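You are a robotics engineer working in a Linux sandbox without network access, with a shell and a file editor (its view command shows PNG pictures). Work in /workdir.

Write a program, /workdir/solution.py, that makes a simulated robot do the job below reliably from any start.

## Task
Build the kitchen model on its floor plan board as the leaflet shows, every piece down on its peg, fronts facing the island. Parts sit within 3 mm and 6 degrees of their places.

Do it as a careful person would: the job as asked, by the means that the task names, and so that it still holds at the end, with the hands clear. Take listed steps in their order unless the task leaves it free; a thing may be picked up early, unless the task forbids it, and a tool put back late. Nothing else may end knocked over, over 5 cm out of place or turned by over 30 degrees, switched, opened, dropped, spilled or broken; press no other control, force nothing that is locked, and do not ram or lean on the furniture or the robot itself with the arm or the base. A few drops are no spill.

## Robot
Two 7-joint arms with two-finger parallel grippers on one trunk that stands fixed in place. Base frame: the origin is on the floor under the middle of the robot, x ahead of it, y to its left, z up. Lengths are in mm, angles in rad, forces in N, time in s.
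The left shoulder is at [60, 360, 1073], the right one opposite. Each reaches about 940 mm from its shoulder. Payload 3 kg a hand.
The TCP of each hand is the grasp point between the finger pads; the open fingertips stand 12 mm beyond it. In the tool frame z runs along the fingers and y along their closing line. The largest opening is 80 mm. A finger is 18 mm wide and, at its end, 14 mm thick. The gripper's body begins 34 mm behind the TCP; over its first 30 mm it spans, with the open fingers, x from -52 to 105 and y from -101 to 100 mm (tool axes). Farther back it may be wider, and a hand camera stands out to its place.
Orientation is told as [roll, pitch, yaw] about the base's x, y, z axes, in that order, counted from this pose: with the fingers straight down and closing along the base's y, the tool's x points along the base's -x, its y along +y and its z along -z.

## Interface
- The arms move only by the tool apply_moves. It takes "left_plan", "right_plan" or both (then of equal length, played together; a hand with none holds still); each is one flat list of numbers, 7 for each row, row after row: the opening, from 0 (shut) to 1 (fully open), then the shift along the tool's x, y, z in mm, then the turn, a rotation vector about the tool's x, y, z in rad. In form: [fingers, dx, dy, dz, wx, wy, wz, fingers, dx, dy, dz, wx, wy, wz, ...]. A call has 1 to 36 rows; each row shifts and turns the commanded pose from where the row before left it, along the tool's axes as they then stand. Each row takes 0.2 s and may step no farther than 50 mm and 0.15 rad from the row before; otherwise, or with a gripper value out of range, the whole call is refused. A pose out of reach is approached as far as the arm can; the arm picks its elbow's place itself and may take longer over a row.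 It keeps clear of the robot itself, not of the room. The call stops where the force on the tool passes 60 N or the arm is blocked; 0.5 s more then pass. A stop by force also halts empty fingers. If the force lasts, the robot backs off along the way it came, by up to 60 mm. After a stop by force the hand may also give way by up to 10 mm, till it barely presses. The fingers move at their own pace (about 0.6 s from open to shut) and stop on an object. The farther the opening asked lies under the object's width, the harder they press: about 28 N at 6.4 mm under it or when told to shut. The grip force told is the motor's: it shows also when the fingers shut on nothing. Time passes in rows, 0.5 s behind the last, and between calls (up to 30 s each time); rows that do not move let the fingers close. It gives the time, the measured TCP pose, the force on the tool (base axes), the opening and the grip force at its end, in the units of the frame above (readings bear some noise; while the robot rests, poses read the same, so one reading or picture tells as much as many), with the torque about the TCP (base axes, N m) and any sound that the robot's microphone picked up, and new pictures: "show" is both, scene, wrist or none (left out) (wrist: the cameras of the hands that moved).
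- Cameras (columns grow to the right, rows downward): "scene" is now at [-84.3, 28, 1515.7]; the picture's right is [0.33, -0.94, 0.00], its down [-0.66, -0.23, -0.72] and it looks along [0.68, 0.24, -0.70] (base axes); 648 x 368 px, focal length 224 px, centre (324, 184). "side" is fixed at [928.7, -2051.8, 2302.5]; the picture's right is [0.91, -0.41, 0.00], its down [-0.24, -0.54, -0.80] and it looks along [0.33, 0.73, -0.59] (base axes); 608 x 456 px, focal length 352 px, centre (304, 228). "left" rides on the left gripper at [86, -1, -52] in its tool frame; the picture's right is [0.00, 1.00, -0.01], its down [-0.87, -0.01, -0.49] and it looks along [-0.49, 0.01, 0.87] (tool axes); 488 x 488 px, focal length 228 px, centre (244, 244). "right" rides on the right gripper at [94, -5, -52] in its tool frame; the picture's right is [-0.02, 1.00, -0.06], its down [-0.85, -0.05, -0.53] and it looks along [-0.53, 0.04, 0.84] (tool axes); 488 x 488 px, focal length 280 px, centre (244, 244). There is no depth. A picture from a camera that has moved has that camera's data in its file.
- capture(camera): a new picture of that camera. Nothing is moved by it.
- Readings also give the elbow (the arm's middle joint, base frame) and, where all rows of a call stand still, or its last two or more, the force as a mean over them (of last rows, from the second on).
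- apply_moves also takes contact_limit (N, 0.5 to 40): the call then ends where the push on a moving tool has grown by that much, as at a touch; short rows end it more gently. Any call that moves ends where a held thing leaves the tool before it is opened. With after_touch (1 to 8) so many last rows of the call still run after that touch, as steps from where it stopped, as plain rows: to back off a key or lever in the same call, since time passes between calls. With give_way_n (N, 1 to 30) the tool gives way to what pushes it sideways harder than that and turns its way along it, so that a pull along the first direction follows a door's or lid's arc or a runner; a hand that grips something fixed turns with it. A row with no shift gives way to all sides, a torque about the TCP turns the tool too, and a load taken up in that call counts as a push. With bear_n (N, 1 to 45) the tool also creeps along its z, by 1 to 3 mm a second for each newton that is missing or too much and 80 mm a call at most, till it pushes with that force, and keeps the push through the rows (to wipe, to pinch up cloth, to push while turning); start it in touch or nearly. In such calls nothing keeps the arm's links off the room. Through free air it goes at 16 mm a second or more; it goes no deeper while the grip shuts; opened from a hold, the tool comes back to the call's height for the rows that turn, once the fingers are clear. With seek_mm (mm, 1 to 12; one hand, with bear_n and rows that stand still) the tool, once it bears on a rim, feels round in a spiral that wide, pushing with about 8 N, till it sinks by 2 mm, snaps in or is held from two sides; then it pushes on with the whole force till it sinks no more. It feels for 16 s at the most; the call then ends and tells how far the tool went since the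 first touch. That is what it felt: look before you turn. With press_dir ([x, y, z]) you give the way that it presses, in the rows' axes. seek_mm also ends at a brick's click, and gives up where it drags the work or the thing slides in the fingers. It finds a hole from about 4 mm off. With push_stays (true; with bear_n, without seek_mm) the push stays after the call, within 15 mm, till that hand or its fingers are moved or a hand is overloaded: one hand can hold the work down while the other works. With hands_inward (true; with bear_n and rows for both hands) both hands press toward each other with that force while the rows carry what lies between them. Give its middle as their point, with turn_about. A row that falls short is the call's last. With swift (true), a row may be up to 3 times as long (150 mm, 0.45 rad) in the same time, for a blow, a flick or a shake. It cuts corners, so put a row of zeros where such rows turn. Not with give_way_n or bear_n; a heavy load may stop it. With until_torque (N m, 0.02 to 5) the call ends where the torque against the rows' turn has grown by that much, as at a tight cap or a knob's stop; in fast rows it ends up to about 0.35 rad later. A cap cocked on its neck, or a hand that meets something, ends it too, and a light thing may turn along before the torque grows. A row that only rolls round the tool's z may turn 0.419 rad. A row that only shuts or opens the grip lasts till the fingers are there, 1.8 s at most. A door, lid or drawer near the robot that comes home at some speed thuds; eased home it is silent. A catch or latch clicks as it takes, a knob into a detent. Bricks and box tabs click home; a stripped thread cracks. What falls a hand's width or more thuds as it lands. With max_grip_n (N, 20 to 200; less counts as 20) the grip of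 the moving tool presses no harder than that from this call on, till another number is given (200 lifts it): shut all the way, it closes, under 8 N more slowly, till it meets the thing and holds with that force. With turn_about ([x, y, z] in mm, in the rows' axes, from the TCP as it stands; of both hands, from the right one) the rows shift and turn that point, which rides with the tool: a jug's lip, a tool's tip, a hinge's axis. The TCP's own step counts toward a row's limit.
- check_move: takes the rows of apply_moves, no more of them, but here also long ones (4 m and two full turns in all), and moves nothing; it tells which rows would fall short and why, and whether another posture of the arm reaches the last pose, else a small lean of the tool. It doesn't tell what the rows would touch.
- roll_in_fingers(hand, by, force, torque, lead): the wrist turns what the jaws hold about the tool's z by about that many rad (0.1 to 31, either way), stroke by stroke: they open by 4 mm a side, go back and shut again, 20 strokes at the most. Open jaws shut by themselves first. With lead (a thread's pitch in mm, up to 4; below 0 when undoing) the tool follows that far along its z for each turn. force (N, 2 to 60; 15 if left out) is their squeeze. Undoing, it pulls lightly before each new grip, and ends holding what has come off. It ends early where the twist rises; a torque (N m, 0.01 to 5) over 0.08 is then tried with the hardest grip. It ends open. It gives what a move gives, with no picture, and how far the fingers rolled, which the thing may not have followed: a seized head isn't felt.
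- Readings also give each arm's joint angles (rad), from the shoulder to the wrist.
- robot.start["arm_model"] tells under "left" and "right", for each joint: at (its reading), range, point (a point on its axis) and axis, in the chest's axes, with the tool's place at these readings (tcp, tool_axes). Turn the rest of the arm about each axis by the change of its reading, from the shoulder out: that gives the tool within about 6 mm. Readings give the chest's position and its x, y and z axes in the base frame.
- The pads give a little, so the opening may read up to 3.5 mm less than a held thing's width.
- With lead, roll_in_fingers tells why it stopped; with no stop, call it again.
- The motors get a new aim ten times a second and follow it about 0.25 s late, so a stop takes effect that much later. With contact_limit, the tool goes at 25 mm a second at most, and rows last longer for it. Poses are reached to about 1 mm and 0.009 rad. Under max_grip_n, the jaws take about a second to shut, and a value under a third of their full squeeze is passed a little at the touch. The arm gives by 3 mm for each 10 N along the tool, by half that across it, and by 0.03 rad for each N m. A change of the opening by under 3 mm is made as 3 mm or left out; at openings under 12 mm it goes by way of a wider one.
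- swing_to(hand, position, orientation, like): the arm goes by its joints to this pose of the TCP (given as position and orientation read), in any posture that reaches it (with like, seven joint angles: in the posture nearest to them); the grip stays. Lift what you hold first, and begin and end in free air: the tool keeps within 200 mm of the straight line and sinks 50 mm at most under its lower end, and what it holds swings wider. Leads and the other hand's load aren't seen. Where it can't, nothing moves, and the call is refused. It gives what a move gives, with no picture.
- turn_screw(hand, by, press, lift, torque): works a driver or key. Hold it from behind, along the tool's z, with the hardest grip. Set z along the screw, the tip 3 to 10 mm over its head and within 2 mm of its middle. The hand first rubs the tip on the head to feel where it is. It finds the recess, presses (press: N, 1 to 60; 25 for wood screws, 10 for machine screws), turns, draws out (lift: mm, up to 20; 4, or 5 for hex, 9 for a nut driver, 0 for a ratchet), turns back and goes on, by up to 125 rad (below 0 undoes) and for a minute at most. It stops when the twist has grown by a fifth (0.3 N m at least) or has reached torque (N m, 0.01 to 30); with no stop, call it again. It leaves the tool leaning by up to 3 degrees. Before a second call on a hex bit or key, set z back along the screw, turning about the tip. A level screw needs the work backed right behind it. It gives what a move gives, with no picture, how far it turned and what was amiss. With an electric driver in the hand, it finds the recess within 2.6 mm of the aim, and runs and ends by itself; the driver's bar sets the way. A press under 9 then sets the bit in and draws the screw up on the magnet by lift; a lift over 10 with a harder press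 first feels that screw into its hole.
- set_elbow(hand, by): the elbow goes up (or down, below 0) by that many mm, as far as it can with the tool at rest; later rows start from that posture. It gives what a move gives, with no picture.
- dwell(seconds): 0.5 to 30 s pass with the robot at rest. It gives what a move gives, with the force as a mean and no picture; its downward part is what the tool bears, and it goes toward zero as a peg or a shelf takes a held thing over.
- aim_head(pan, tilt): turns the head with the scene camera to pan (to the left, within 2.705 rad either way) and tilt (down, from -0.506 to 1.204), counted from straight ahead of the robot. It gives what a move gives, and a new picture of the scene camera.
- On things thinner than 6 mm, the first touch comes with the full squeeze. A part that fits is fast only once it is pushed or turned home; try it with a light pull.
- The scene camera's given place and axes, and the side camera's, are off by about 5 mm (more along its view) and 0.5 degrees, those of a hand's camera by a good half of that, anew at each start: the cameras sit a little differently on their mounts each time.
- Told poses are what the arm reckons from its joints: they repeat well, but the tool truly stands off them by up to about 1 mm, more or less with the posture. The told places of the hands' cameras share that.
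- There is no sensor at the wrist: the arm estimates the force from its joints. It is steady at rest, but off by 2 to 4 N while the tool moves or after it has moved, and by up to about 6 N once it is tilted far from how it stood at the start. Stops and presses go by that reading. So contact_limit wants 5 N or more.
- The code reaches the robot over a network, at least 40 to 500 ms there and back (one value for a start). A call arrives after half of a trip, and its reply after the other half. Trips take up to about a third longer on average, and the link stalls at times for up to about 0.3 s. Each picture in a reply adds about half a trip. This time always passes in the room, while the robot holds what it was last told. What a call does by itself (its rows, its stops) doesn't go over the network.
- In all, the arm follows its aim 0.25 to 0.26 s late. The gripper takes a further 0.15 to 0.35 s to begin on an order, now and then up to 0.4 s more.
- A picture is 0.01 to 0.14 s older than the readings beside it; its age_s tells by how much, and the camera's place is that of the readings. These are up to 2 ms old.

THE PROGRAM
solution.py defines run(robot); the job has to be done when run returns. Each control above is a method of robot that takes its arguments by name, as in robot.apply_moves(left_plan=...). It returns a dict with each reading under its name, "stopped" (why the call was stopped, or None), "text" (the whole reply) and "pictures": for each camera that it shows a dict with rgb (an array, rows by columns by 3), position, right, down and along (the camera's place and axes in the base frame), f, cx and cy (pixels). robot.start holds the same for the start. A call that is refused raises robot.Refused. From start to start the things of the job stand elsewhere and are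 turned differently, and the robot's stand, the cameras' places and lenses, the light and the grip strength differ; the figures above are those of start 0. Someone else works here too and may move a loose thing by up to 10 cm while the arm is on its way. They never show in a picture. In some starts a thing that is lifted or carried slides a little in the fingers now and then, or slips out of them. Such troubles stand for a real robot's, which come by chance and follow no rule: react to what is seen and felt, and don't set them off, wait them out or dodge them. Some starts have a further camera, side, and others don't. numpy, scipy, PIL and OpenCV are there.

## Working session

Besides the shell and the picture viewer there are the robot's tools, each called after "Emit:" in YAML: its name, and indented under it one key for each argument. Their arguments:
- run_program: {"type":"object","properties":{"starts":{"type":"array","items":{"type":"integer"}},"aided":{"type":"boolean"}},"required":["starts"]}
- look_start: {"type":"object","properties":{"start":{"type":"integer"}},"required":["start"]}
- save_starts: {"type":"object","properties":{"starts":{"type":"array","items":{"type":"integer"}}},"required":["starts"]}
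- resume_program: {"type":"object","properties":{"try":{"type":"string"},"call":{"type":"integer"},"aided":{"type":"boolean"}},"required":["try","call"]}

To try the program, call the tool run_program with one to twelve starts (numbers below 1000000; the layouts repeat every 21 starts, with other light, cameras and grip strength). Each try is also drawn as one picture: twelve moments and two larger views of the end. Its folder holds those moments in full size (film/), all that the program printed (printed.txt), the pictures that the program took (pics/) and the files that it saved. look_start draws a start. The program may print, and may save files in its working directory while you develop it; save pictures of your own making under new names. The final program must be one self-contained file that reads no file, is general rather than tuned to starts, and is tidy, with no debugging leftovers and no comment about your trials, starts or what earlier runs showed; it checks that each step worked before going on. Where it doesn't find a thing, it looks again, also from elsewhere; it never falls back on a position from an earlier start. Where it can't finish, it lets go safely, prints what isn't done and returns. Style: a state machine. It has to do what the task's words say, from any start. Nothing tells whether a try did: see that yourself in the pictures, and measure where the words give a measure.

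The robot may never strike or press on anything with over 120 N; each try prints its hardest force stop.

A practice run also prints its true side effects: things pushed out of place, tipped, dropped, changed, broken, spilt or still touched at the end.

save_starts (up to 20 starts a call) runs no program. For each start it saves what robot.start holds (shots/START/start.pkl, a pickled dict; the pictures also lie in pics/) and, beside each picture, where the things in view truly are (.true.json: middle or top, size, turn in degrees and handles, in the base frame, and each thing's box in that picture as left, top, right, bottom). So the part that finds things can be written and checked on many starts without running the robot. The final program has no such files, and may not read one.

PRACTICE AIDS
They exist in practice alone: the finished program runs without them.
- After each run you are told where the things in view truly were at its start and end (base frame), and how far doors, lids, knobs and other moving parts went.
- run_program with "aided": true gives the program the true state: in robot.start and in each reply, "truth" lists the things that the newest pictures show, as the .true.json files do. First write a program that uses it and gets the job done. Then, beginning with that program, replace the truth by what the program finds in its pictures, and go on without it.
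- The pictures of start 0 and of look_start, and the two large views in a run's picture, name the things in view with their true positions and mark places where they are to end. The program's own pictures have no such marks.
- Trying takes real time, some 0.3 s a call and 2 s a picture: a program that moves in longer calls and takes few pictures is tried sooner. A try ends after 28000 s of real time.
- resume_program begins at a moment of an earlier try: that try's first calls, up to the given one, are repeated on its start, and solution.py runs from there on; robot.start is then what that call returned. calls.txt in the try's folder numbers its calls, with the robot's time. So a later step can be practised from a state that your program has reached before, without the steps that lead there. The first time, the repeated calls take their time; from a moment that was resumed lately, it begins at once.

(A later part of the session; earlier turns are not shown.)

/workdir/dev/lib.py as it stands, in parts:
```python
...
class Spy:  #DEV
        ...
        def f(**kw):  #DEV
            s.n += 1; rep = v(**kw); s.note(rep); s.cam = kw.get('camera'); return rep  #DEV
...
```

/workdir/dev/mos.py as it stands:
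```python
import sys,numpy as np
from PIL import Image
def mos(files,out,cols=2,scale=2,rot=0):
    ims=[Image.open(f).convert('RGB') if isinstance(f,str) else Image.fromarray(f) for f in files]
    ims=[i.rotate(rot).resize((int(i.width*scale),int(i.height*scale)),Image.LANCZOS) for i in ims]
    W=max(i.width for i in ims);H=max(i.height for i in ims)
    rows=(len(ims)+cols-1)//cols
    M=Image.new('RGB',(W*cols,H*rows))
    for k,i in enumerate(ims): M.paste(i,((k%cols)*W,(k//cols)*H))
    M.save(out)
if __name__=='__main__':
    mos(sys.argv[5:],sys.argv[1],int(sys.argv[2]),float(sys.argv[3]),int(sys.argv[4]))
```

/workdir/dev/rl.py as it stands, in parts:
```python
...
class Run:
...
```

Emit:
run_program:
  starts: [22,26,29,34,35,20,21]
  aided: true

```text
start 22: the program ran to its end; ended at 609 s after 373 calls; force stops 0; side effects: none; picture: runs/019_start22/film.png
truly, at the start (base frame, mm): floor plan board middle [625.0, 108.0, 764.0], turned -81.0 degrees; corner block middle [476.0, 472.0, 773.0], turned 29.0 degrees; narrow cabinet block middle [569.0, -150.0, 773.0], turned 25.0 degrees; drawer block middle [560.0, -295.0, 773.0], turned 10.0 degrees; dishwasher block middle [720.0, -136.0, 773.0], turned -104.0 degrees; sink block middle [418.0, 266.0, 773.0], turned 149.0 degrees; wide cabinet block middle [501.0, 382.0, 773.0], turned 11.0 degrees; microwave block middle [599.0, 363.0, 806.0], turned -59.0 degrees; fridge block middle [681.0, 326.0, 806.0], turned 130.0 degrees; oven block middle [561.0, 300.0, 806.0], turned 126.0 degrees; pantry block middle [502.0, 273.0, 806.0], turned 102.0 degrees; cupboard wall block middle [856.0, 388.0, 773.0], turned -168.0 degrees; island block middle [479.0, -223.0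, 772.0], turned -89.0 degrees; model island slab middle [634.0, -274.0, 757.0], turned -178.0 degrees; hob block middle [653.0, -199.0, 754.0], turned 0.0 degrees; model bowl piece middle [750.0, -228.0, 757.0], turned -68.0 degrees
truly, at the end (base frame, mm): floor plan board middle [625.0, 108.0, 764.0], turned -81.0 degrees; corner block middle [476.0, 472.0, 773.0], turned 29.0 degrees; narrow cabinet block middle [569.0, -150.0, 773.0], turned 25.0 degrees; drawer block middle [560.0, -295.0, 773.0], turned 10.0 degrees; dishwasher block middle [720.0, -136.0, 773.0], turned -104.0 degrees; sink block middle [418.0, 266.0, 773.0], turned 149.0 degrees; wide cabinet block middle [501.0, 382.0, 773.0], turned 11.0 degrees; microwave block middle [599.0, 363.0, 806.0], turned -59.0 degrees; fridge block middle [579.0, 13.0, 819.0], turned -120.0 degrees; oven block middle [561.0, 300.0, 806.0], turned 126.0 degrees; pantry block middle [502.0, 273.0, 806.0], turned 102.0 degrees; cupboard wall block middle [701.0, 199.0, 819.0], turned -81.0 degrees; island block middle [479.0, -223.0, 772.0], turned -89.0 degrees; model island slab middle [634.0, -274.0, 757.0], turned -178.0 degrees; hob block middle [653.0, -199.0, 754.0], turned 0.0 degrees; model stool piece middle [459.0, -88.0, 769.0], turned -86.0 degrees
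grasp: the fingers haven't got the rest squarely
grasp: the fingers haven't got the rest squarely
Not on their pegs: corner, narrow cabinet, drawers, dishwasher, sink, wide cabinet, microwave, fridge, oven, pantry, island, slab, bowl, hob, left stool, right stool

start 26: the program ran to its end; ended at 778 s after 500 calls; force stops 0; side effects: none; picture: runs/019_start26/film.png
truly, at the start (base frame, mm): floor plan board middle [770.0, 227.0, 747.0], turned -89.0 degrees; corner block middle [553.0, 522.0, 756.0], turned 133.0 degrees; narrow cabinet block middle [569.0, -35.0, 756.0], turned 151.0 degrees; drawer block middle [615.0, 145.0, 756.0], turned -85.0 degrees; dishwasher block middle [702.0, 482.0, 756.0], turned -157.0 degrees; sink block middle [559.0, 59.0, 756.0], turned -111.0 degrees; wide cabinet block middle [736.0, -41.0, 756.0], turned -173.0 degrees; microwave block middle [947.0, 398.0, 788.0], turned -175.0 degrees; fridge block middle [566.0, 300.0, 788.0], turned -46.0 degrees; oven block middle [693.0, 589.0, 788.0], turned 168.0 degrees; pantry block middle [621.0, 490.0, 788.0], turned 44.0 degrees; cupboard wall block middle [847.0, 544.0, 747.0], turned -111.0 degrees; island block middle [623.0, -241.0, 754.0], turned 137.0 degrees; model island slab middle [830.0, 1.0, 740.0], turned 82.0 degrees; hob block middle [751.0, -104.0, 737.0], turned 143.0 degrees; model bowl piece middle [771.0, 10.0, 740.0], turned 100.0 degrees
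truly, at the end (base frame, mm): floor plan board middle [770.0, 227.0, 747.0], turned -89.0 degrees; corner block middle [553.0, 522.0, 756.0], turned 133.0 degrees; narrow cabinet block middle [569.0, -35.0, 756.0], turned 151.0 degrees; drawer block middle [615.0, 145.0, 756.0], turned -85.0 degrees; dishwasher block middle [702.0, 482.0, 756.0], turned -157.0 degrees; sink block middle [559.0, 59.0, 756.0], turned -111.0 degrees; wide cabinet block middle [736.0, -41.0, 756.0], turned -173.0 degrees; microwave block middle [947.0, 398.0, 788.0], turned -175.0 degrees; fridge block middle [566.0, 300.0, 788.0], turned -46.0 degrees; oven block middle [773.0, 121.0, 801.0], turned 61.0 degrees; pantry block middle [556.0, 400.0, 788.0], turned 60.0 degrees; cupboard wall block middle [857.0, 305.0, 801.0], turned -89.0 degrees; island block middle [623.0, -241.0, 754.0], turned 137.0 degrees; model island slab middle [830.0, 1.0, 740.0], turned 82.0 degrees; hob block middle [751.0, -104.0, 737.0], turned 143.0 degrees; model bowl piece middle [771.0, 10.0, 740.0], turned 100.0 degrees
shove: the left arm was stopped (stopped in row 5 (left hand): the force on the tool changed by as much as was asked; the commanded pose now lies on the row's line, as far along as the tool got)
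Not on their pegs: corner, narrow cabinet, drawers, dishwasher, sink, wide cabinet, microwave, fridge, oven, pantry, island, slab, bowl, hob, left stool, right stool

start 29: the program ran to its end; ended at 486 s after 324 calls; force stops 0; side effects: none; picture: runs/019_start29/film.png
truly, at the start (base frame, mm): floor plan board middle [687.0, 196.0, 754.0], turned 12.0 degrees; corner block middle [642.0, 569.0, 764.0], turned 110.0 degrees; narrow cabinet block middle [570.0, -218.0, 764.0], turned -162.0 degrees; drawer block middle [853.0, -59.0, 764.0], turned -58.0 degrees; dishwasher block middle [712.0, 428.0, 764.0], turned -64.0 degrees; sink block middle [658.0, 484.0, 764.0], turned -141.0 degrees; wide cabinet block middle [610.0, -141.0, 764.0], turned 55.0 degrees; microwave block middle [614.0, 339.0, 795.0], turned -169.0 degrees; fridge block middle [562.0, 518.0, 795.0], turned 26.0 degrees; oven block middle [571.0, 410.0, 795.0], turned 43.0 degrees; pantry block middle [604.0, 634.0, 795.0], turned -72.0 degrees; cupboard wall block middle [908.0, 471.0, 752.0], turned 3.0 degrees; island block middle [679.0, -170.0, 762.0], turned 55.0 degrees; model island slab middle [756.0, -28.0, 748.0], turned -93.0 degrees; hob block middle [840.0, -134.0, 745.0], turned -15.0 degrees; model bowl piece middle [788.0, -98.0, 748.0], turned 165.0 degrees
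truly, at the end (base frame, mm): floor plan board middle [688.0, 195.0, 754.0], turned 12.0 degrees; corner block middle [642.0, 569.0, 764.0], turned 110.0 degrees; narrow cabinet block middle [570.0, -218.0, 764.0], turned -162.0 degrees; drawer block middle [853.0, -59.0, 764.0], turned -58.0 degrees; dishwasher block middle [712.0, 428.0, 764.0], turned -64.0 degrees; sink block middle [658.0, 484.0, 764.0], turned -141.0 degrees; wide cabinet block middle [610.0, -141.0, 764.0], turned 55.0 degrees; microwave block middle [614.0, 339.0, 795.0], turned -169.0 degrees; fridge block middle [562.0, 518.0, 795.0], turned 26.0 degrees; oven block middle [571.0, 410.0, 795.0], turned 43.0 degrees; pantry block middle [604.0, 634.0, 795.0], turned -72.0 degrees; cupboard wall block middle [597.0, 264.0, 807.0], turned 12.0 degrees; island block middle [679.0, -170.0, 762.0], turned 55.0 degrees; model island slab middle [756.0, -28.0, 748.0], turned -93.0 degrees; hob block middle [840.0, -134.0, 745.0], turned -15.0 degrees; model stool piece middle [635.0, -48.0, 759.0], turned 162.0 degrees
Not on their pegs: corner, narrow cabinet, drawers, dishwasher, sink, wide cabinet, microwave, fridge, oven, pantry, island, slab, bowl, hob, left stool, right stool

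start 34: the program ran to its end; ended at 687 s after 403 calls; force stops 0; side effects: none; picture: runs/019_start34/film.png
truly, at the start (base frame, mm): floor plan board middle [549.0, 107.0, 759.0], turned 153.0 degrees; corner block middle [440.0, 517.0, 767.0], turned 112.0 degrees; narrow cabinet block middle [496.0, -252.0, 767.0], turned -16.0 degrees; drawer block middle [384.0, -231.0, 767.0], turned 26.0 degrees; dishwasher block middle [653.0, 430.0, 767.0], turned -126.0 degrees; sink block middle [355.0, 412.0, 767.0], turned -103.0 degrees; wide cabinet block middle [420.0, -164.0, 767.0], turned -127.0 degrees; microwave block middle [350.0, 138.0, 797.0], turned 5.0 degrees; fridge block middle [382.0, 253.0, 797.0], turned -159.0 degrees; oven block middle [370.0, 350.0, 797.0], turned -156.0 degrees; pantry block middle [436.0, 442.0, 797.0], turned -55.0 degrees; cupboard wall block middle [637.0, 336.0, 763.0], turned -169.0 degrees; island block middle [600.0, -268.0, 766.0], turned 108.0 degrees; model island slab middle [559.0, -122.0, 753.0], turned -80.0 degrees; hob block middle [636.0, -126.0, 750.0], turned -82.0 degrees; model bowl piece middle [436.0, -211.0, 752.0], turned -158.0 degrees
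truly, at the end (base frame, mm): floor plan board middle [549.0, 107.0, 759.0], turned 153.0 degrees; corner block middle [440.0, 517.0, 767.0], turned 112.0 degrees; narrow cabinet block middle [496.0, -252.0, 767.0], turned -16.0 degrees; drawer block middle [384.0, -231.0, 767.0], turned 26.0 degrees; dishwasher block middle [670.0, 218.0, 767.0], turned -60.0 degrees; sink block middle [355.0, 412.0, 767.0], turned -103.0 degrees; wide cabinet block middle [420.0, -164.0, 767.0], turned -127.0 degrees; microwave block middle [350.0, 138.0, 797.0], turned 5.0 degrees; fridge block middle [382.0, 253.0, 797.0], turned -159.0 degrees; oven block middle [370.0, 350.0, 797.0], turned -156.0 degrees; pantry block middle [436.0, 442.0, 797.0], turned -55.0 degrees; cupboard wall block middle [575.0, 4.0, 808.0], turned 153.0 degrees; island block middle [600.0, -268.0, 766.0], turned 108.0 degrees; model island slab middle [559.0, -122.0, 753.0], turned -80.0 degrees; hob block middle [636.0, -126.0, 750.0], turned -82.0 degrees; model bowl piece middle [436.0, -211.0, 752.0], turned -158.0 degrees
scoop: the left arm was stopped (it fell short)
recover: the left arm was stopped (it fell short)
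scoop: the left arm was stopped (stopped in row 4 (left hand): the held thing left the tool; the commanded pose is now the measured one)
Not on their pegs: corner, narrow cabinet, drawers, dishwasher, sink, wide cabinet, microwave, fridge, oven, pantry, island, slab, bowl, hob, left stool, right stool

start 35: the program ran to its end; ended at 685 s after 458 calls; force stops 0; side effects: none; picture: runs/019_start35/film.png
truly, at the start (base frame, mm): floor plan board middle [725.0, 147.0, 745.0], turned -84.0 degrees; corner block middle [706.0, 552.0, 754.0], turned -162.0 degrees; narrow cabinet block middle [794.0, -198.0, 754.0], turned 9.0 degrees; drawer block middle [570.0, 313.0, 754.0], turned -93.0 degrees; dishwasher block middle [732.0, 344.0, 754.0], turned -43.0 degrees; sink block middle [570.0, 146.0, 754.0], turned 81.0 degrees; wide cabinet block middle [669.0, -98.0, 754.0], turned -59.0 degrees; microwave block middle [921.0, 148.0, 786.0], turned -121.0 degrees; fridge block middle [609.0, 391.0, 786.0], turned 64.0 degrees; oven block middle [602.0, 523.0, 786.0], turned -164.0 degrees; pantry block middle [945.0, 249.0, 786.0], turned -2.0 degrees; cupboard wall block middle [814.0, 454.0, 745.0], turned -172.0 degrees; island block middle [583.0, -147.0, 753.0], turned 131.0 degrees; model island slab middle [727.0, -211.0, 738.0], turned 82.0 degrees; hob block middle [606.0, -267.0, 735.0], turned -104.0 degrees; model bowl piece middle [680.0, -155.0, 738.0], turned -139.0 degrees
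truly, at the end (base frame, mm): floor plan board middle [725.0, 147.0, 745.0], turned -84.0 degrees; corner block middle [706.0, 552.0, 754.0], turned -162.0 degrees; narrow cabinet block middle [794.0, -198.0, 754.0], turned 9.0 degrees; drawer block middle [570.0, 313.0, 754.0], turned -93.0 degrees; dishwasher block middle [732.0, 344.0, 754.0], turned -43.0 degrees; sink block middle [570.0, 146.0, 754.0], turned 81.0 degrees; wide cabinet block middle [669.0, -98.0, 754.0], turned -59.0 degrees; microwave block middle [921.0, 148.0, 786.0], turned -121.0 degrees; fridge block middle [609.0, 391.0, 786.0], turned 64.0 degrees; oven block middle [602.0, 523.0, 786.0], turned -164.0 degrees; pantry block middle [945.0, 249.0, 786.0], turned -2.0 degrees; cupboard wall block middle [805.0, 233.0, 799.0], turned -84.0 degrees; island block middle [583.0, -147.0, 753.0], turned 131.0 degrees; model island slab middle [727.0, -211.0, 738.0], turned 82.0 degrees; hob block middle [606.0, -267.0, 735.0], turned -104.0 degrees; model stool piece middle [744.0, -24.0, 750.0], turned 131.0 degrees
Not on their pegs: corner, narrow cabinet, drawers, dishwasher, sink, wide cabinet, microwave, fridge, oven, pantry, island, slab, bowl, hob, left stool, right stool

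start 20: the program ran to its end; ended at 964 s after 563 calls; force stops 0; side effects: none; picture: runs/019_start20/film.png
truly, at the start (base frame, mm): floor plan board middle [526.0, 126.0, 763.0], turned -109.0 degrees; corner block middle [476.0, 411.0, 772.0], turned 29.0 degrees; narrow cabinet block middle [436.0, -88.0, 772.0], turned -146.0 degrees; drawer block middle [350.0, 72.0, 772.0], turned 55.0 degrees; dishwasher block middle [589.0, 464.0, 772.0], turned -8.0 degrees; sink block middle [445.0, -283.0, 772.0], turned 57.0 degrees; wide cabinet block middle [319.0, -250.0, 772.0], turned 42.0 degrees; microwave block middle [494.0, 358.0, 801.0], turned 166.0 degrees; fridge block middle [510.0, 516.0, 801.0], turned -21.0 degrees; oven block middle [782.0, 235.0, 801.0], turned -28.0 degrees; pantry block middle [697.0, 165.0, 801.0], turned 51.0 degrees; cupboard wall block middle [700.0, 353.0, 763.0], turned 170.0 degrees; island block middle [714.0, 449.0, 770.0], turned 163.0 degrees; model island slab middle [558.0, -135.0, 757.0], turned 68.0 degrees; hob block middle [462.0, -174.0, 754.0], turned -109.0 degrees; model bowl piece middle [634.0, -220.0, 757.0], turned -29.0 degrees
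truly, at the end (base frame, mm): floor plan board middle [526.0, 126.0, 763.0], turned -109.0 degrees; corner block middle [476.0, 411.0, 772.0], turned 29.0 degrees; narrow cabinet block middle [436.0, -88.0, 772.0], turned -146.0 degrees; drawer block middle [350.0, 72.0, 772.0], turned 55.0 degrees; dishwasher block middle [589.0, 464.0, 772.0], turned -8.0 degrees; sink block middle [445.0, -283.0, 772.0], turned 57.0 degrees; wide cabinet block middle [319.0, -250.0, 772.0], turned 42.0 degrees; microwave block middle [494.0, 358.0, 801.0], turned 166.0 degrees; fridge block middle [510.0, 516.0, 801.0], turned -21.0 degrees; oven block middle [782.0, 235.0, 801.0], turned -28.0 degrees; pantry block middle [697.0, 165.0, 801.0], turned 51.0 degrees; cupboard wall block middle [625.0, 165.0, 812.0], turned -109.0 degrees; island block middle [622.0, -47.0, 770.0], turned -30.0 degrees; model island slab middle [558.0, -135.0, 757.0], turned 68.0 degrees; hob block middle [462.0, -174.0, 754.0], turned -109.0 degrees; model stool piece middle [388.0, -81.0, 768.0], turned 10.0 degrees
grasp: the fingers haven't got the rest squarely
grasp: the fingers haven't got the rest squarely
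grasp: the fingers haven't got the rest squarely
grasp: the fingers haven't got the rest squarely
Not on their pegs: corner, narrow cabinet, drawers, dishwasher, sink, wide cabinet, microwave, fridge, oven, pantry, island, slab, bowl, hob, left stool, right stool

start 21: the program ran to its end; ended at 774 s after 523 calls; force stops 0; side effects: none; picture: runs/019_start21/film.png
truly, at the start (base frame, mm): floor plan board middle [744.0, 172.0, 750.0], turned -66.0 degrees; corner block middle [556.0, 383.0, 759.0], turned 31.0 degrees; narrow cabinet block middle [646.0, -46.0, 759.0], turned -64.0 degrees; drawer block middle [557.0, 437.0, 759.0], turned -105.0 degrees; dishwasher block middle [588.0, 181.0, 759.0], turned -94.0 degrees; sink block middle [824.0, -40.0, 759.0], turned -165.0 degrees; wide cabinet block middle [691.0, 417.0, 759.0], turned -169.0 degrees; microwave block middle [691.0, 633.0, 789.0], turned 80.0 degrees; fridge block middle [534.0, 614.0, 789.0], turned -115.0 degrees; oven block middle [704.0, 479.0, 789.0], turned 151.0 degrees; pantry block middle [741.0, 589.0, 789.0], turned 173.0 degrees; cupboard wall block middle [794.0, 398.0, 764.0], turned 55.0 degrees; island block middle [739.0, -83.0, 757.0], turned -102.0 degrees; model island slab middle [695.0, -168.0, 744.0], turned 1.0 degrees; hob block middle [878.0, -54.0, 741.0], turned 94.0 degrees; model bowl piece middle [835.0, -200.0, 744.0], turned 153.0 degrees
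truly, at the end (base frame, mm): floor plan board middle [744.0, 172.0, 750.0], turned -66.0 degrees; corner block middle [556.0, 383.0, 759.0], turned 31.0 degrees; narrow cabinet block middle [646.0, -46.0, 759.0], turned -64.0 degrees; drawer block middle [557.0, 437.0, 759.0], turned -105.0 degrees; dishwasher block middle [588.0, 181.0, 759.0], turned -94.0 degrees; sink block middle [824.0, -40.0, 759.0], turned -165.0 degrees; wide cabinet block middle [691.0, 417.0, 759.0], turned -169.0 degrees; microwave block middle [651.0, 40.0, 789.0], turned -31.0 degrees; fridge block middle [534.0, 614.0, 789.0], turned -115.0 degrees; oven block middle [735.0, 73.0, 801.0], turned -120.0 degrees; pantry block middle [617.0, -229.0, 789.0], turned 1.0 degrees; cupboard wall block middle [791.0, 271.0, 801.0], turned -66.0 degrees; island block middle [739.0, -83.0, 757.0], turned -102.0 degrees; model island slab middle [695.0, -168.0, 744.0], turned 1.0 degrees; hob block middle [878.0, -54.0, 741.0], turned 94.0 degrees; model stool piece middle [636.0, 380.0, 755.0], turned 92.0 degrees
scoop: the left arm was stopped (stopped in row 4 (left hand): the held thing left the tool; the commanded pose is now the measured one)
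carry: the left arm was stopped (stopped in row 5 (left hand): the force on the tool changed by as much as was asked; the commanded pose now lies on the row's line, as far along as the tool got)
Not on their pegs: corner, narrow cabinet, drawers, dishwasher, sink, wide cabinet, microwave, fridge, oven, pantry, island, slab, bowl, hob, left stool, right stool
```

```bash
cd /workdir/runs; for s in 22 26 29 34 35 20 21; do echo "=== $s"; grep -n "TROUBLE\|CRASH\|^stroke\|closed\|rest off\|== SLIDE\|== SHOVE\|^move\|slid " 019_start$s/log.txt | cut -c1-190; done
```

```text
=== 22
133:move fridge left tool [681.26 326.61 846.62] [ 0.  0. -1.] 55.224 72.224 grip [ 0.   0.  98.2] to [578.31  13.14 761.17] False 0.0
142:closed 55.2 55.224 [ 0.   0.4 -0.1]
162:== SLIDE t=286.9
166:stroke touch True [1.44 0.23 3.61] [-1.7  2.2  1.3]
169:stroke wiped [ 0.28 -1.5  -0.73  0.17 -0.34  0.23] [-0.1  1.5  6.9] want [819.69 535.21 764.36] -83.827
204:== SHOVE t=343.0
208:stroke push 10.459 [-3.7 -1.1 -1.4]
215:stroke touch True [ 0.77 -0.11  0.69] [-2.7  2.3  0.6]
217:stroke 80.0 True 79.9 [-4.   1.1 -2. ]
220:stroke 16 True 16.8 [-2.6  1.  -0.6]
223:closed 16.3 16.992 [-3.   0.2 -0.1]
228:slid H [-2.4  3.8  8.4]
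266:move wall left tool [707.9  434.23 836.  ] [-0.  0. -1.] 16.992 33.992 grip [35.54  0.   59.97] to [800.   137.43 800.46] False 0.0
275:closed 16.8 16.992 [-1.2  1.3 -0.5]
315:move wall left tool [794.25 234.03 834.98] [ 0.   -0.71 -0.71] 31.86 48.86 grip [34.51 -7.43 95.93] to [708.34 200.35 761.17] True 0.0
324:closed 31.7 31.86 [0.8 0.2 1.5]
350:rest off 0.927 0.025
351:rest off 0.0 0.31
352:move rest left tool [807.27 328.02 761.43] [-0. -0. -1.] 52 69.0 grip [ 0.  0. 13.] to [807.27 328.02 748.43] False 0.0
361:closed 54.0 52 [-0.6  2.  -0.1]
362:TROUBLE GRASP the fingers haven't got the rest squarely
386:rest off 5.922 0.303
387:move rest left tool [811.96 331.64 761.43] [-0. -0. -1.] 52 69.0 grip [ 0.  0. 13.] to [807.27 328.02 748.43] False 0.0
396:closed 54.0 52 [-0.5  1.2  0.8]
397:TROUBLE GRASP the fingers haven't got the rest squarely
421:rest off 6.958 0.295
=== 26
179:== SLIDE t=266.6
183:stroke touch True [ 0.21 -0.12  0.14] [-0.1 -0.6  1.4]
186:stroke wiped [-1.94  2.08 -1.02 -0.04 -0.11  0.06] [ 2.  -5.9  6. ] want [845.9  583.83 747.23] -89.296
221:== SLIDE t=324.9
225:stroke touch True [ 0.22 -0.48  0.27] [-1.3 -0.4  0.5]
228:stroke wiped [ 1.28 -4.2  -0.51  0.1  -0.17  0.3 ] [ 2.2 -4.4 12.8] want [845.9  583.83 747.23] -89.296
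260:move oven left tool [692.02 588.08 827.53] [ 0.05  0.25 -0.97] 36.473 53.473 grip [ 0.    0.91 95.93] to [772.6  120.97 744.11] False 0.0
272:closed 36.7 36.473 [-0.7 -1.7 -0.9]
314:move pantry left tool [620.   490.07 827.65] [ 0. -0. -1.] 26.052 43.052 grip [ 0.    0.   96.05] to [555.48 399.65 731.6 ] False 0.0
323:closed 25.8 26.052 [-1.2 -0.6  0.7]
343:== SLIDE t=465.8
347:stroke touch True [-0.44  0.09 -0.03] [ 0.  -0.2  0.1]
350:stroke wiped [ 2.01 -4.5  -0.87  0.33 -0.06  0.14] [ 5.9 -2.5 15.4] want [815.59 608.46 747.23] -89.296
385:== SHOVE t=516.7
389:TROUBLE SHOVE the left arm was stopped (stopped in row 5 (left hand): the force on the tool changed by as much as was asked; the commanded pose now lies on the row's line, as far along a
420:== SLIDE t=564.8
424:stroke touch True [-0.4  -0.12  1.94] [-0.7 -1.1  0.1]
426:stroke wiped [-0.5  -2.34  0.46  0.57 -0.17  0.44] [ 4.6 -1.2  7. ] want [785.59 608.09 747.23] 90.704
458:== SHOVE t=614.4
462:stroke push 0.411 [-1.3 -1.6 -0.4]
469:stroke touch True [-0.22 -0.15  0.11] [-0.5 -1.6  0.3]
471:stroke 80.0 True 79.9 [ 2.2 -8.3 -0.7]
474:stroke 16 True 17.7 [ 3.5 -2.6 -0.4]
477:closed 17.3 16.673 [ 3.  -3.6 -0.7]
482:slid H [-1.5  3.   4.2]
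522:move wall left tool [768.56 538.22 816.76] [ 0.5  -0.   -0.87] 31.263 48.263 grip [34.09 -7.29 85.66] to [804.12 540.69 731.6 ] False 0.0
531:closed 31.3 31.263 [-2.1 -1.   0.8]
575:move wall left tool [797.96 540.37 826.81] [ 0.  0. -1.] 31.263 48.263 grip [ 0.   -7.29 95.2 ] to [864.26 304.73 744.11] True 0.0
584:closed 31.3 31.263 [-1.  -3.2  1.2]
607:rest off 1.611 0.003
608:rest off 0.0 0.31
=== 29
127:== SLIDE t=220.8
131:stroke touch True [0.11 0.25 0.  ] [ 2.  -0.2 -0.4]
134:stroke wiped [-1.03  2.28 -0.66 -0.62 -0.11 -0.31] [4.1 1.7 7.3] want [774.83 639.29 755.15] 93.215
174:== SHOVE t=287.3
178:stroke push 3.812 [ 1.3  0.1 -1.2]
185:stroke touch True [ 0.57 -0.28  0.01] [0.7 2.5 1.4]
187:stroke 80.0 True 80.0 [-2.2 -9.2 -1.1]
190:stroke 16 True 18.0 [ -8.4 -21.    7.5]
193:closed 16.1 16.263 [-1.9 -9.5  3.5]
198:slid H [ 3.8  0.3 -9.9]
241:move wall left tool [756.52 568.03 823.02] [ 0. -0. -1.] 16.263 33.263 grip [-33.31   0.    57.05] to [736.6  619.21 789.71] False 0.0
250:closed 16.1 16.263 [ 0.3  2.2 -0.6]
292:move wall left tool [772.46 543.46 822.55] [-0.25  0.43 -0.87] 30.493 47.493 grip [-32.84  -7.12  83.91] to [595.08 271.56 752.1 ] True 0.0
301:closed 30.4 30.493 [ 1.2  0.7 -0.3]
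327:rest off 1.022 0.001
328:rest off 0.0 0.31
329:move rest left tool [831.32 392.34 752.9 ] [ 0. -0. -1.] 52 69.0 grip [-44.   0.  13.] to [830.65 436.33 739.9 ] False 0.0
338:closed 50.2 52 [1.  1.5 0.1]
349:rest off 0.31 0.009
=== 34
196:move dishwasher left tool [652.45 430.76 784.33] [ 0.  0. -1.] 28.529 41.979 grip [ 0.    0.   39.24] to [670.15 218.8  745.08] False 0.0
207:closed 27.6 28.529 [-0.5 -0.6  1.2]
227:== SLIDE t=369.2
231:stroke touch True [0.12 0.13 4.49] [0.2 1.2 1.8]
234:stroke wiped [ 0.74  0.93 -0.09 -0.29  0.11  0.06] [-0.3  1.7  7.6] want [679.45 464.33 759.35] 89.733
271:== SHOVE t=424.7
275:stroke push 4.33 [-0.3 -2.   2.1]
283:stroke touch True [0.05 0.19 0.13] [0.3 0.2 2.5]
285:stroke 80.0 True 80.0 [ -2.7 -23.4   1.5]
288:TROUBLE SCOOP the left arm was stopped (it fell short)
290:TROUBLE RECOVER the left arm was stopped (it fell short)
320:== SHOVE t=482.2
324:stroke push -1.53 [ 0.9 -2.4  2. ]
331:stroke touch True [ 0.23 -0.29  0.13] [0.1 0.7 3. ]
333:stroke 80.0 True 80.0 [-3.  -8.4  2.2]
336:TROUBLE SCOOP the left arm was stopped (stopped in row 4 (left hand): the held thing left the tool; the commanded pose is now the measured one)
367:== SHOVE t=539.0
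371:stroke push 1.155 [ 0.7 -2.7  2.3]
378:stroke touch True [-0.78 -0.44  0.13] [-0.8 -0.9  3.2]
380:stroke 80.0 True 80.0 [ -4.6 -10.7   0.8]
383:stroke 16 True 16.4 [-2.2 -3.5  4.6]
386:closed 14.6 15.215 [ 0.8 -5.4  1.5]
391:slid H [ 3.3  2.  -7.2]
427:move wall left tool [634.72 420.06 793.43] [-0.75  0.43 -0.5 ] 28.529 45.529 grip [-1.75 -6.66 97.74] to [571.4   -0.48 756.5 ] True 0.0
436:closed 28.4 28.529 [ 0.  -2.2  2.4]
459:rest off 0.231 0.006
460:rest off 0.0 0.31
461:move rest left tool [559.81 307.3  758.08] [-0. -0. -1.] 52 69.0 grip [ 0.  0. 13.] to [559.81 307.3  745.08] False 0.0
468:closed 52.0 52 [-1.1 -1.1  3.7]
479:rest off 0.247 0.012
=== 35
176:== SLIDE t=265.6
180:stroke touch True [1.15 0.06 0.1 ] [-1.  -1.4 -0.3]
183:stroke wiped [-0.56 -1.47 -0.2   0.    0.    0.27] [-1.8 -1.5  6.6] want [845.88 498.5  746.12] -92.311
252:== SLIDE t=347.9
256:stroke touch True [1.02 0.15 0.4 ] [-0.6 -2.7  1.2]
259:stroke wiped [-2.39  0.6  -0.1  -0.11 -0.52  0.27] [ 1.1 -3.1 10.6] want [845.88 498.5  746.12] -92.311
294:== SLIDE t=398.2
299:stroke touch True [0.13 0.43 0.4 ] [-2.4 -1.7  0.9]
302:stroke wiped [-3.38  0.27 -0.2  -0.   -0.8  -0.01] [ 0.1 -0.4 15.1] want [845.88 498.5  746.12] -92.311
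370:== SLIDE t=489.3
376:stroke touch True [0.53 0.13 0.4 ] [-1.1 -1.  -0.6]
379:stroke wiped [ 1.12 -0.92 -0.3   0.11  0.06 -0.17] [-0.3 -5.4  7.4] want [848.1  553.46 746.12] -92.311
414:== SHOVE t=535.3
418:stroke push 8.018 [ 0.3 -5.  -1. ]
425:stroke touch True [ 0.05 -0.49  0.48] [-0.3 -2.7  0.4]
427:stroke 80.0 True 80.0 [-1.3 -2.   1.5]
430:stroke 16 True 16.3 [ 0.4 -4.4  0.7]
433:closed 16.3 16.624 [-0.1 -4.7  0.7]
438:slid H [-1.1  3.3  8. ]
477:move wall left tool [781.61 485.97 815.38] [ 0.5   0.   -0.87] 31.169 48.169 grip [33.94 -7.27 85.44] to [817.91 487.07 730.53] False 0.0
488:closed 31.3 31.169 [-1.2 -2.7  1.3]
529:move wall left tool [811.02 486.56 825.46] [ 0.  0. -1.] 31.169 48.169 grip [ 0.   -7.27 94.93] to [811.63 233.14 743.  ] True 0.0
539:closed 31.3 31.169 [0.5 0.2 0.3]
562:rest off 0.365 0.001
563:rest off 0.0 0.31
=== 20
119:move island left tool [713.59 448.76 786.28] [-0.  0. -1.] 41.713 52.032 grip [-0.    0.   36.26] to [825.94 343.56 750.02] False 0.0
130:closed 41.0 41.713 [2.5 1.5 2.7]
135:slid H [-0.7  2.   0.1]
151:== SLIDE t=279.1
155:stroke touch True [ 0.47  0.63 -0.36] [3.1 1.3 0.8]
157:stroke wiped [-0.23  0.33  0.96  0.4   0.12  0.42] [-1.4 -0.7  8.2] want [732.78 456.96 764.24] -95.516
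195:move island left tool [835.09 344.84 772.31] [ 0.23  0.11 -0.97] 41.713 58.713 grip [-0.91  0.   23.76] to [622.77 -43.7  750.02] False 0.0
204:closed 41.6 41.713 [ 2.9  0.8 -0.4]
225:== SLIDE t=386.7
229:stroke touch True [ 0.45 -0.97 -0.56] [1.4 0.8 3.1]
232:stroke wiped [ 2.28 -3.14  2.96  0.92 -0.28  0.44] [ 0.1 -5.1 12.7] want [738.07 511.71 764.24] -95.516
264:== SLIDE t=455.2
269:stroke touch True [ 0.25 -0.44 -0.36] [ 2.6 -0.1  1.5]
272:stroke wiped [ 0.7  -1.05  0.76 -0.69 -0.23 -0.32] [-1.4 -2.2 13.9] want [797.79 505.94 764.24] -95.516
304:== SLIDE t=517.2
309:stroke touch True [-0.32  0.1  -0.26] [2.3 0.9 1.3]
312:stroke wiped [-0.29 -0.8   0.56 -0.17 -0.23  0.14] [3.2 2.3 6.8] want [765.53 483.94 764.24] -95.516
345:== SLIDE t=587.0
349:stroke touch True [ 0.   -0.35 -0.46] [3.5 1.5 2.1]
352:stroke wiped [-1.25 -0.55 -0.24 -0.29 -0.12  0.22] [-1.5  1.2 11.1] want [825.25 478.17 764.24] -95.516
384:== SHOVE t=644.0
388:stroke push -3.365 [ 1.6 -1.2  0.4]
395:stroke touch True [ 0.13 -0.68 -0.9 ] [1.4 0.3 3.5]
397:stroke 80.0 True 79.7 [-0.5 -2.1 -0.5]
400:stroke 16 True 16.0 [ 1.7 -0.2  1.7]
403:closed 15.4 15.168 [-0.1 -1.4 -0.2]
408:slid H [-1.7  0.2  3.7]
444:move wall left tool [757.22 430.44 825.95] [ 0.43 -0.25 -0.87] 28.44 45.44 grip [29.48 -6.64 79.26] to [630.79 164.39 761.39] True 0.0
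453:closed 28.5 28.44 [2.3 0.1 0.6]
464:slid L [ 0.7  1.4 -0.5]
475:slid L [ 0.8  1.8 -0.2]
480:slid H [ 1.   1.5 -0.4]
501:rest off 0.309 0.001
502:rest off 0.0 0.31
503:move rest left tool [637.75 303.82 764.94] [ 0.17 -0.19 -0.97] 52 69.0 grip [-31.09   0.    14.92] to [617.1  327.06 750.02] False 0.0
512:closed 54.7 52 [ 1.9 -0.7 -0.2]
513:TROUBLE GRASP the fingers haven't got the rest squarely
538:rest off 6.869 0.356
539:move rest left tool [641.98 298.54 764.94] [ 0.16 -0.2  -0.97] 52 69.0 grip [-31.09   0.    14.92] to [617.1  327.06 750.02] False 0.0
548:closed 54.7 52 [2.8 1.6 1.4]
549:TROUBLE GRASP the fingers haven't got the rest squarely
572:rest off 1.019 0.313
573:move rest left tool [637.87 304.76 764.94] [ 0.17 -0.19 -0.97] 52 69.0 grip [-31.09   0.    14.92] to [617.1  327.06 750.02] False 0.0
581:closed 54.4 52 [1.4 0.5 1.8]
582:TROUBLE GRASP the fingers haven't got the rest squarely
610:rest off 1.076 0.322
611:move rest left tool [636.53 304.1  764.94] [ 0.17 -0.2  -0.97] 52 69.0 grip [-31.09   0.    14.92] to [617.1  327.06 750.02] False 0.0
619:closed 54.7 52 [0.4 0.5 1.8]
620:TROUBLE GRASP the fingers haven't got the rest squarely
645:rest off 5.46 0.332
=== 21
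131:move oven left tool [704.32 478.56 825.8 ] [ 0.  0. -1.] 34.029 51.029 grip [ 0.   0.  88.5] to [734.33  73.34 748.96] False 0.0
140:closed 34.0 34.029 [0.6 0.3 2.1]
157:move pantry left tool [740.86 588.68 825.68] [ 0.03  0.26 -0.97] 24.307 41.021 grip [ 0.    0.91 88.38] to [ 615.64 -231.03  737.3 ] False 0.0
166:closed 24.7 24.307 [-0.3 -0.7  0.9]
171:slid H [ 1.3  4.5 -1.5]
187:== SLIDE t=291.1
191:stroke touch True [ 0.1  -0.33 13.57] [0.6 0.3 2.8]
194:stroke wiped [ 3.55 -0.55 12.35  0.11 -0.06 -0.  ] [ 0.4 -1.   0.6] want [781.45 619.53 751.88] 96.707
230:move microwave left tool [691.31 632.65 824.78] [ 0.14  0.69 -0.71] 29.168 46.168 grip [-1.27  0.   87.48] to [646.88  31.05 737.3 ] False 0.0
240:closed 29.3 29.168 [-0.5  0.   0.6]
246:slid H [18.4 21.8  2.4]
296:== SLIDE t=423.3
300:stroke touch True [ 0.54 -1.04 -0.03] [0.5 0.5 2. ]
302:stroke wiped [ 0.67 -3.31  0.33  0.66 -0.11  0.08] [ 4.5 -0.9 10. ] want [724.78 587.69 751.88] 96.707
338:== SHOVE t=472.8
342:stroke push 16.512 [-1.  -5.   2.8]
349:stroke touch True [-0.03 -0.14 -0.38] [-0.2 -1.7  3.3]
351:stroke 80.0 True 79.9 [-0.4 -3.7  1.8]
354:TROUBLE SCOOP the left arm was stopped (stopped in row 4 (left hand): the held thing left the tool; the commanded pose is now the measured one)
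384:== SHOVE t=537.9
388:stroke push 19.095 [ 0.1 -3.2  1.8]
395:stroke touch True [-0.01  0.17 -0.48] [ 0.3 -0.1  2.8]
397:stroke 80.0 True 79.9 [ -2.2 -15.2   1.6]
400:stroke 16 True 16.4 [ 0.6 -3.5  3.6]
403:closed 15.5 15.556 [-0.1 -2.7  4. ]
408:slid H [-2.4  5.7  8.2]
446:move wall left tool [704.18 532.09 816.08] [-0.  0. -1.] 15.556 32.556 grip [-31.14   0.    54.22] to [756.34 564.71 784.94] False 0.0
455:closed 15.5 15.556 [-0.2 -1.   1.6]
498:move wall left tool [709.97 497.76 815.05] [ 0.36  0.61 -0.71] 29.168 46.168 grip [-30.12  -6.81  81.96] to [797.99 272.88 748.96] True 0.0
507:closed 29.2 29.168 [0.  0.7 1.4]
512:slid H [-4.5  9.5 -5. ]
519:slid L [-1.9  0.4 -9.7]
524:slid H [-4.7  1.5 -6.9]
528:TROUBLE CARRY the left arm was stopped (stopped in row 5 (left hand): the force on the tool changed by as much as was asked; the commanded pose now lies on the row's line, as far along a
571:move wall left tool [870.86 326.82 826.24] [ 0.22 -0.13 -0.97] 29.168 46.168 grip [-0.91 -6.81 88.94] to [797.88 273.1  748.96] True 0.0
580:closed 29.2 29.168 [1.3 0.6 2.1]
603:rest off 1.231 0.009
604:rest off 0.0 0.31
605:move rest left tool [791.78 413.7  752.22] [-0.13 -0.22 -0.97] 52 69.0 grip [ 0.91  0.   14.92] to [791.31 412.92 737.3 ] False 0.0
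612:closed 50.9 52 [ 1.9 -1.5  2. ]
623:rest off 1.422 0.003
```

```bash
cd /workdir/dev; cat tq.py; sed -n 268,340p ../runs/019_start34/log.txt | cut -c1-170 | grep -v "swing\|refit\|certain\|review"
```

```text
import sys,re
from rl import *
def attempts(run):
    out=[];cur=None
    for l in open(f'../runs/{run}/log.txt'):
        if l.startswith('stroke touch'): cur=[];out.append(cur)
        elif l.startswith('=='): cur=None
        elif cur is not None and l.startswith('  pic'): cur.append(int(l.split()[1]))
    return out
if __name__=='__main__':
    ims=[];cols=0
    for a in sys.argv[1:]:
        run,k=a.split(':');R=Run(run);ns=attempts(run)[int(k)];cols=max(cols,len(ns))
        ims+=[R.f[n] for n in ns]
    mos(ims,'/tmp/m.png',4,0.85,180)
  pic 231 left
sight wall [ 0.57 -0.02  0.11  0.   -0.1  -0.02] tool [ -0.08  69.97 -87.75  -0.01   0.03   0.15]
  ERR wall [-0.6  1.1 -0.8] yaw -0.3 tilt 78.3 78
== SHOVE t=424.7
  pic 235 left
sight wall [-0.47 -0.26  1.26 -0.    0.16  0.03] tool [ 1.32 -2.61  3.64 -0.01 -0.07  0.28]
  ERR wall [ 0.7  1.  -0.8] yaw -0.1 tilt 78.3 78
stroke push 4.33 [-0.3 -2.   2.1]
  TRUE moved wall [666.0, 463.0, 757.0] -> [644.0, 559.0, 757.0] 99.0 -> 93.0 tilt 79
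  pic 239 left
== SCOOP t=441.1
  pic 241 left
  presence wall 0.481 127 0.688
sight wall [ 0.32  0.64 -3.14  0.    3.46  0.7 ] tool [-0.74  5.33 -7.94 -0.13 -2.17  2.9 ]
  ERR wall [19.9  3.7 -0.6] yaw 0.3 tilt 78.5 78
stroke touch True [0.05 0.19 0.13] [0.3 0.2 2.5]
  pic 245 left
stroke 80.0 True 80.0 [ -2.7 -23.4   1.5]
  TRUE moved wall [644.0, 559.0, 757.0] -> [641.0, 561.0, 759.0] 93.0 -> 89.0 tilt 77
  pic 248 left
TROUBLE SCOOP the left arm was stopped (it fell short)
== RECOVER t=452.1
TROUBLE RECOVER the left arm was stopped (it fell short)
== RECOVER t=456.1
== SEARCH t=457.0
  TRUE moved wall [641.0, 561.0, 759.0] -> [641.0, 555.0, 757.0] 89.0 -> 89.0 tilt 78
  pic 255 left
  pic 258 left
  pic 261 left
  pic 264 left
  pic 267 left
look 245 5 0.782
[] []
['wall'] [[0.9, 0.44, 0.31, 0.29, 0.18]]
[] []
[] []
[] []
[] []
[] []
[] []
[] []
found ['wall'] unsure [] missing []
  ERR wall [-0.8  0.8 -0.7] yaw 0.1 tilt 78.4 78
== CHOOSE t=473.6
tipping 2.942 ('scoop', -1, 8, 546) ()
== REACH t=473.6
  pic 270 left
sight wall [-0.49  0.02 -0.09  0.    0.09  0.02] tool [  0.38 -71.73 -89.92   0.07   0.29   0.18]
  ERR wall [-0.9  0.4 -0.7] yaw 0.2 tilt 78.4 78
== SHOVE t=482.2
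  pic 274 left
sight wall [ 0.17 -0.    0.02  0.    0.01  0.  ] tool [0.4  0.93 0.76 0.07 0.3  0.19]
  ERR wall [-0.9  0.6 -0.7] yaw 0.2 tilt 78.4 78
stroke push -1.53 [ 0.9 -2.4  2. ]
  TRUE moved wall [641.0, 555.0, 757.0] -> [641.0, 562.0, 757.0] 89.0 -> 90.0 tilt 78
  pic 277 left
== SCOOP t=493.4
  pic 279 left
sight wall [ 2.57 -0.03  0.16  0.    0.12  0.02] tool [-0.11 -5.25 -6.85  0.12  0.06  0.25]
  ERR wall [-0.7  1.1 -0.6] yaw -0.1 tilt 78.5 78
stroke touch True [ 0.23 -0.29  0.13] [0.1 0.7 3. ]
  pic 281 left
stroke 80.0 True 80.0 [-3.  -8.4  2.2]
  TRUE moved wall [641.0, 562.0, 757.0] -> [639.0, 560.0, 766.0] 90.0 -> 86.0 tilt 77
  pic 284 left
TROUBLE SCOOP the left arm was stopped (stopped in row 4 (left hand): the held thing left the tool; the commanded pose is now the measured one)
== RECOVER t=503.3
== SEARCH t=506.7
  TRUE moved wall [639.0, 560.0, 766.0] -> [645.0, 557.0, 757.0] 86.0 -> 86.0 tilt 78
  pic 290 left
```

```bash
cd /workdir/dev; python3 - <<'EOF'
from rl import *
R=Run('019_start34')
mos([R.f[n] for n in (235,239,241,248,277,281,284,290)],'/tmp/m.png',4,0.85,180)
EOF
for s in 22 26 29 34 35 20 21; do grep -A4 "== SCOOP" ../runs/019_start$s/log.txt | grep "sight\|ERR\|presence" | cut -c1-70 | tr '\n' ' '; echo; done
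```

```text
sight wall [-2.62  0.91 -4.51  0.    0.08  0.02] tool [ 4.84  5.23 -9.   ERR wall [-0.1  0.   0.1] yaw 0.3 tilt 78.5 78 
sight wall [ 0.59  0.49 -2.44 -0.   -0.51 -0.1 ] tool [ 1.95  3.84 -2.   ERR wall [0.2 0.1 0. ] yaw 0.2 tilt 78.5 78 
sight wall [ 2.01  1.1  -5.45  0.    0.11  0.02] tool [-4.69  5.99 -8.   ERR wall [0.1 0.7 0. ] yaw 0.3 tilt 78.5 78 
  presence wall 0.481 127 0.688 sight wall [ 0.32  0.64 -3.14  0.    3.46  0.7 ] tool [-0.74  5.33 -7.   ERR wall [19.9  3.7 -0.6] yaw 0.3 tilt 78.5 78 sight wall [ 2.57 -0.03  0.16  0.    0.12  0.02] tool [-0.11 -5.25 -6.   ERR wall [-0.7  1.1 -0.6] yaw -0.1 tilt 78.5 78 sight wall [ 2.49  0.22 -1.09  0.    0.06  0.01] tool [-1.33  6.05 -8.   ERR wall [-0.7  1.1 -0.6] yaw -0.2 tilt 78.5 78 
sight wall [-2.53  0.09 -0.43  0.   -0.13 -0.03] tool [-0.23  5.99 -8.   ERR wall [-0.2  1.1 -0.1] yaw -0.4 tilt 78.5 78 
sight wall [-2.85  0.63 -3.11  0.    0.    0.  ] tool [ 2.29  5.8  -8.   ERR wall [-0.8  1.7  0.3] yaw -0.5 tilt 78.5 78 
sight wall [ 1.98  0.8  -3.94  0.    0.09  0.02] tool [-3.52  5.84 -7.   ERR wall [0.6 0.  0.9] yaw -0.2 tilt 78.5 78 sight wall [ 2.28 -0.    0.02  0.    0.09  0.02] tool [-0.67 -6.56 -7.   ERR wall [ 1.2 -0.1  0.9] yaw -0.2 tilt 78.5 78 
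```

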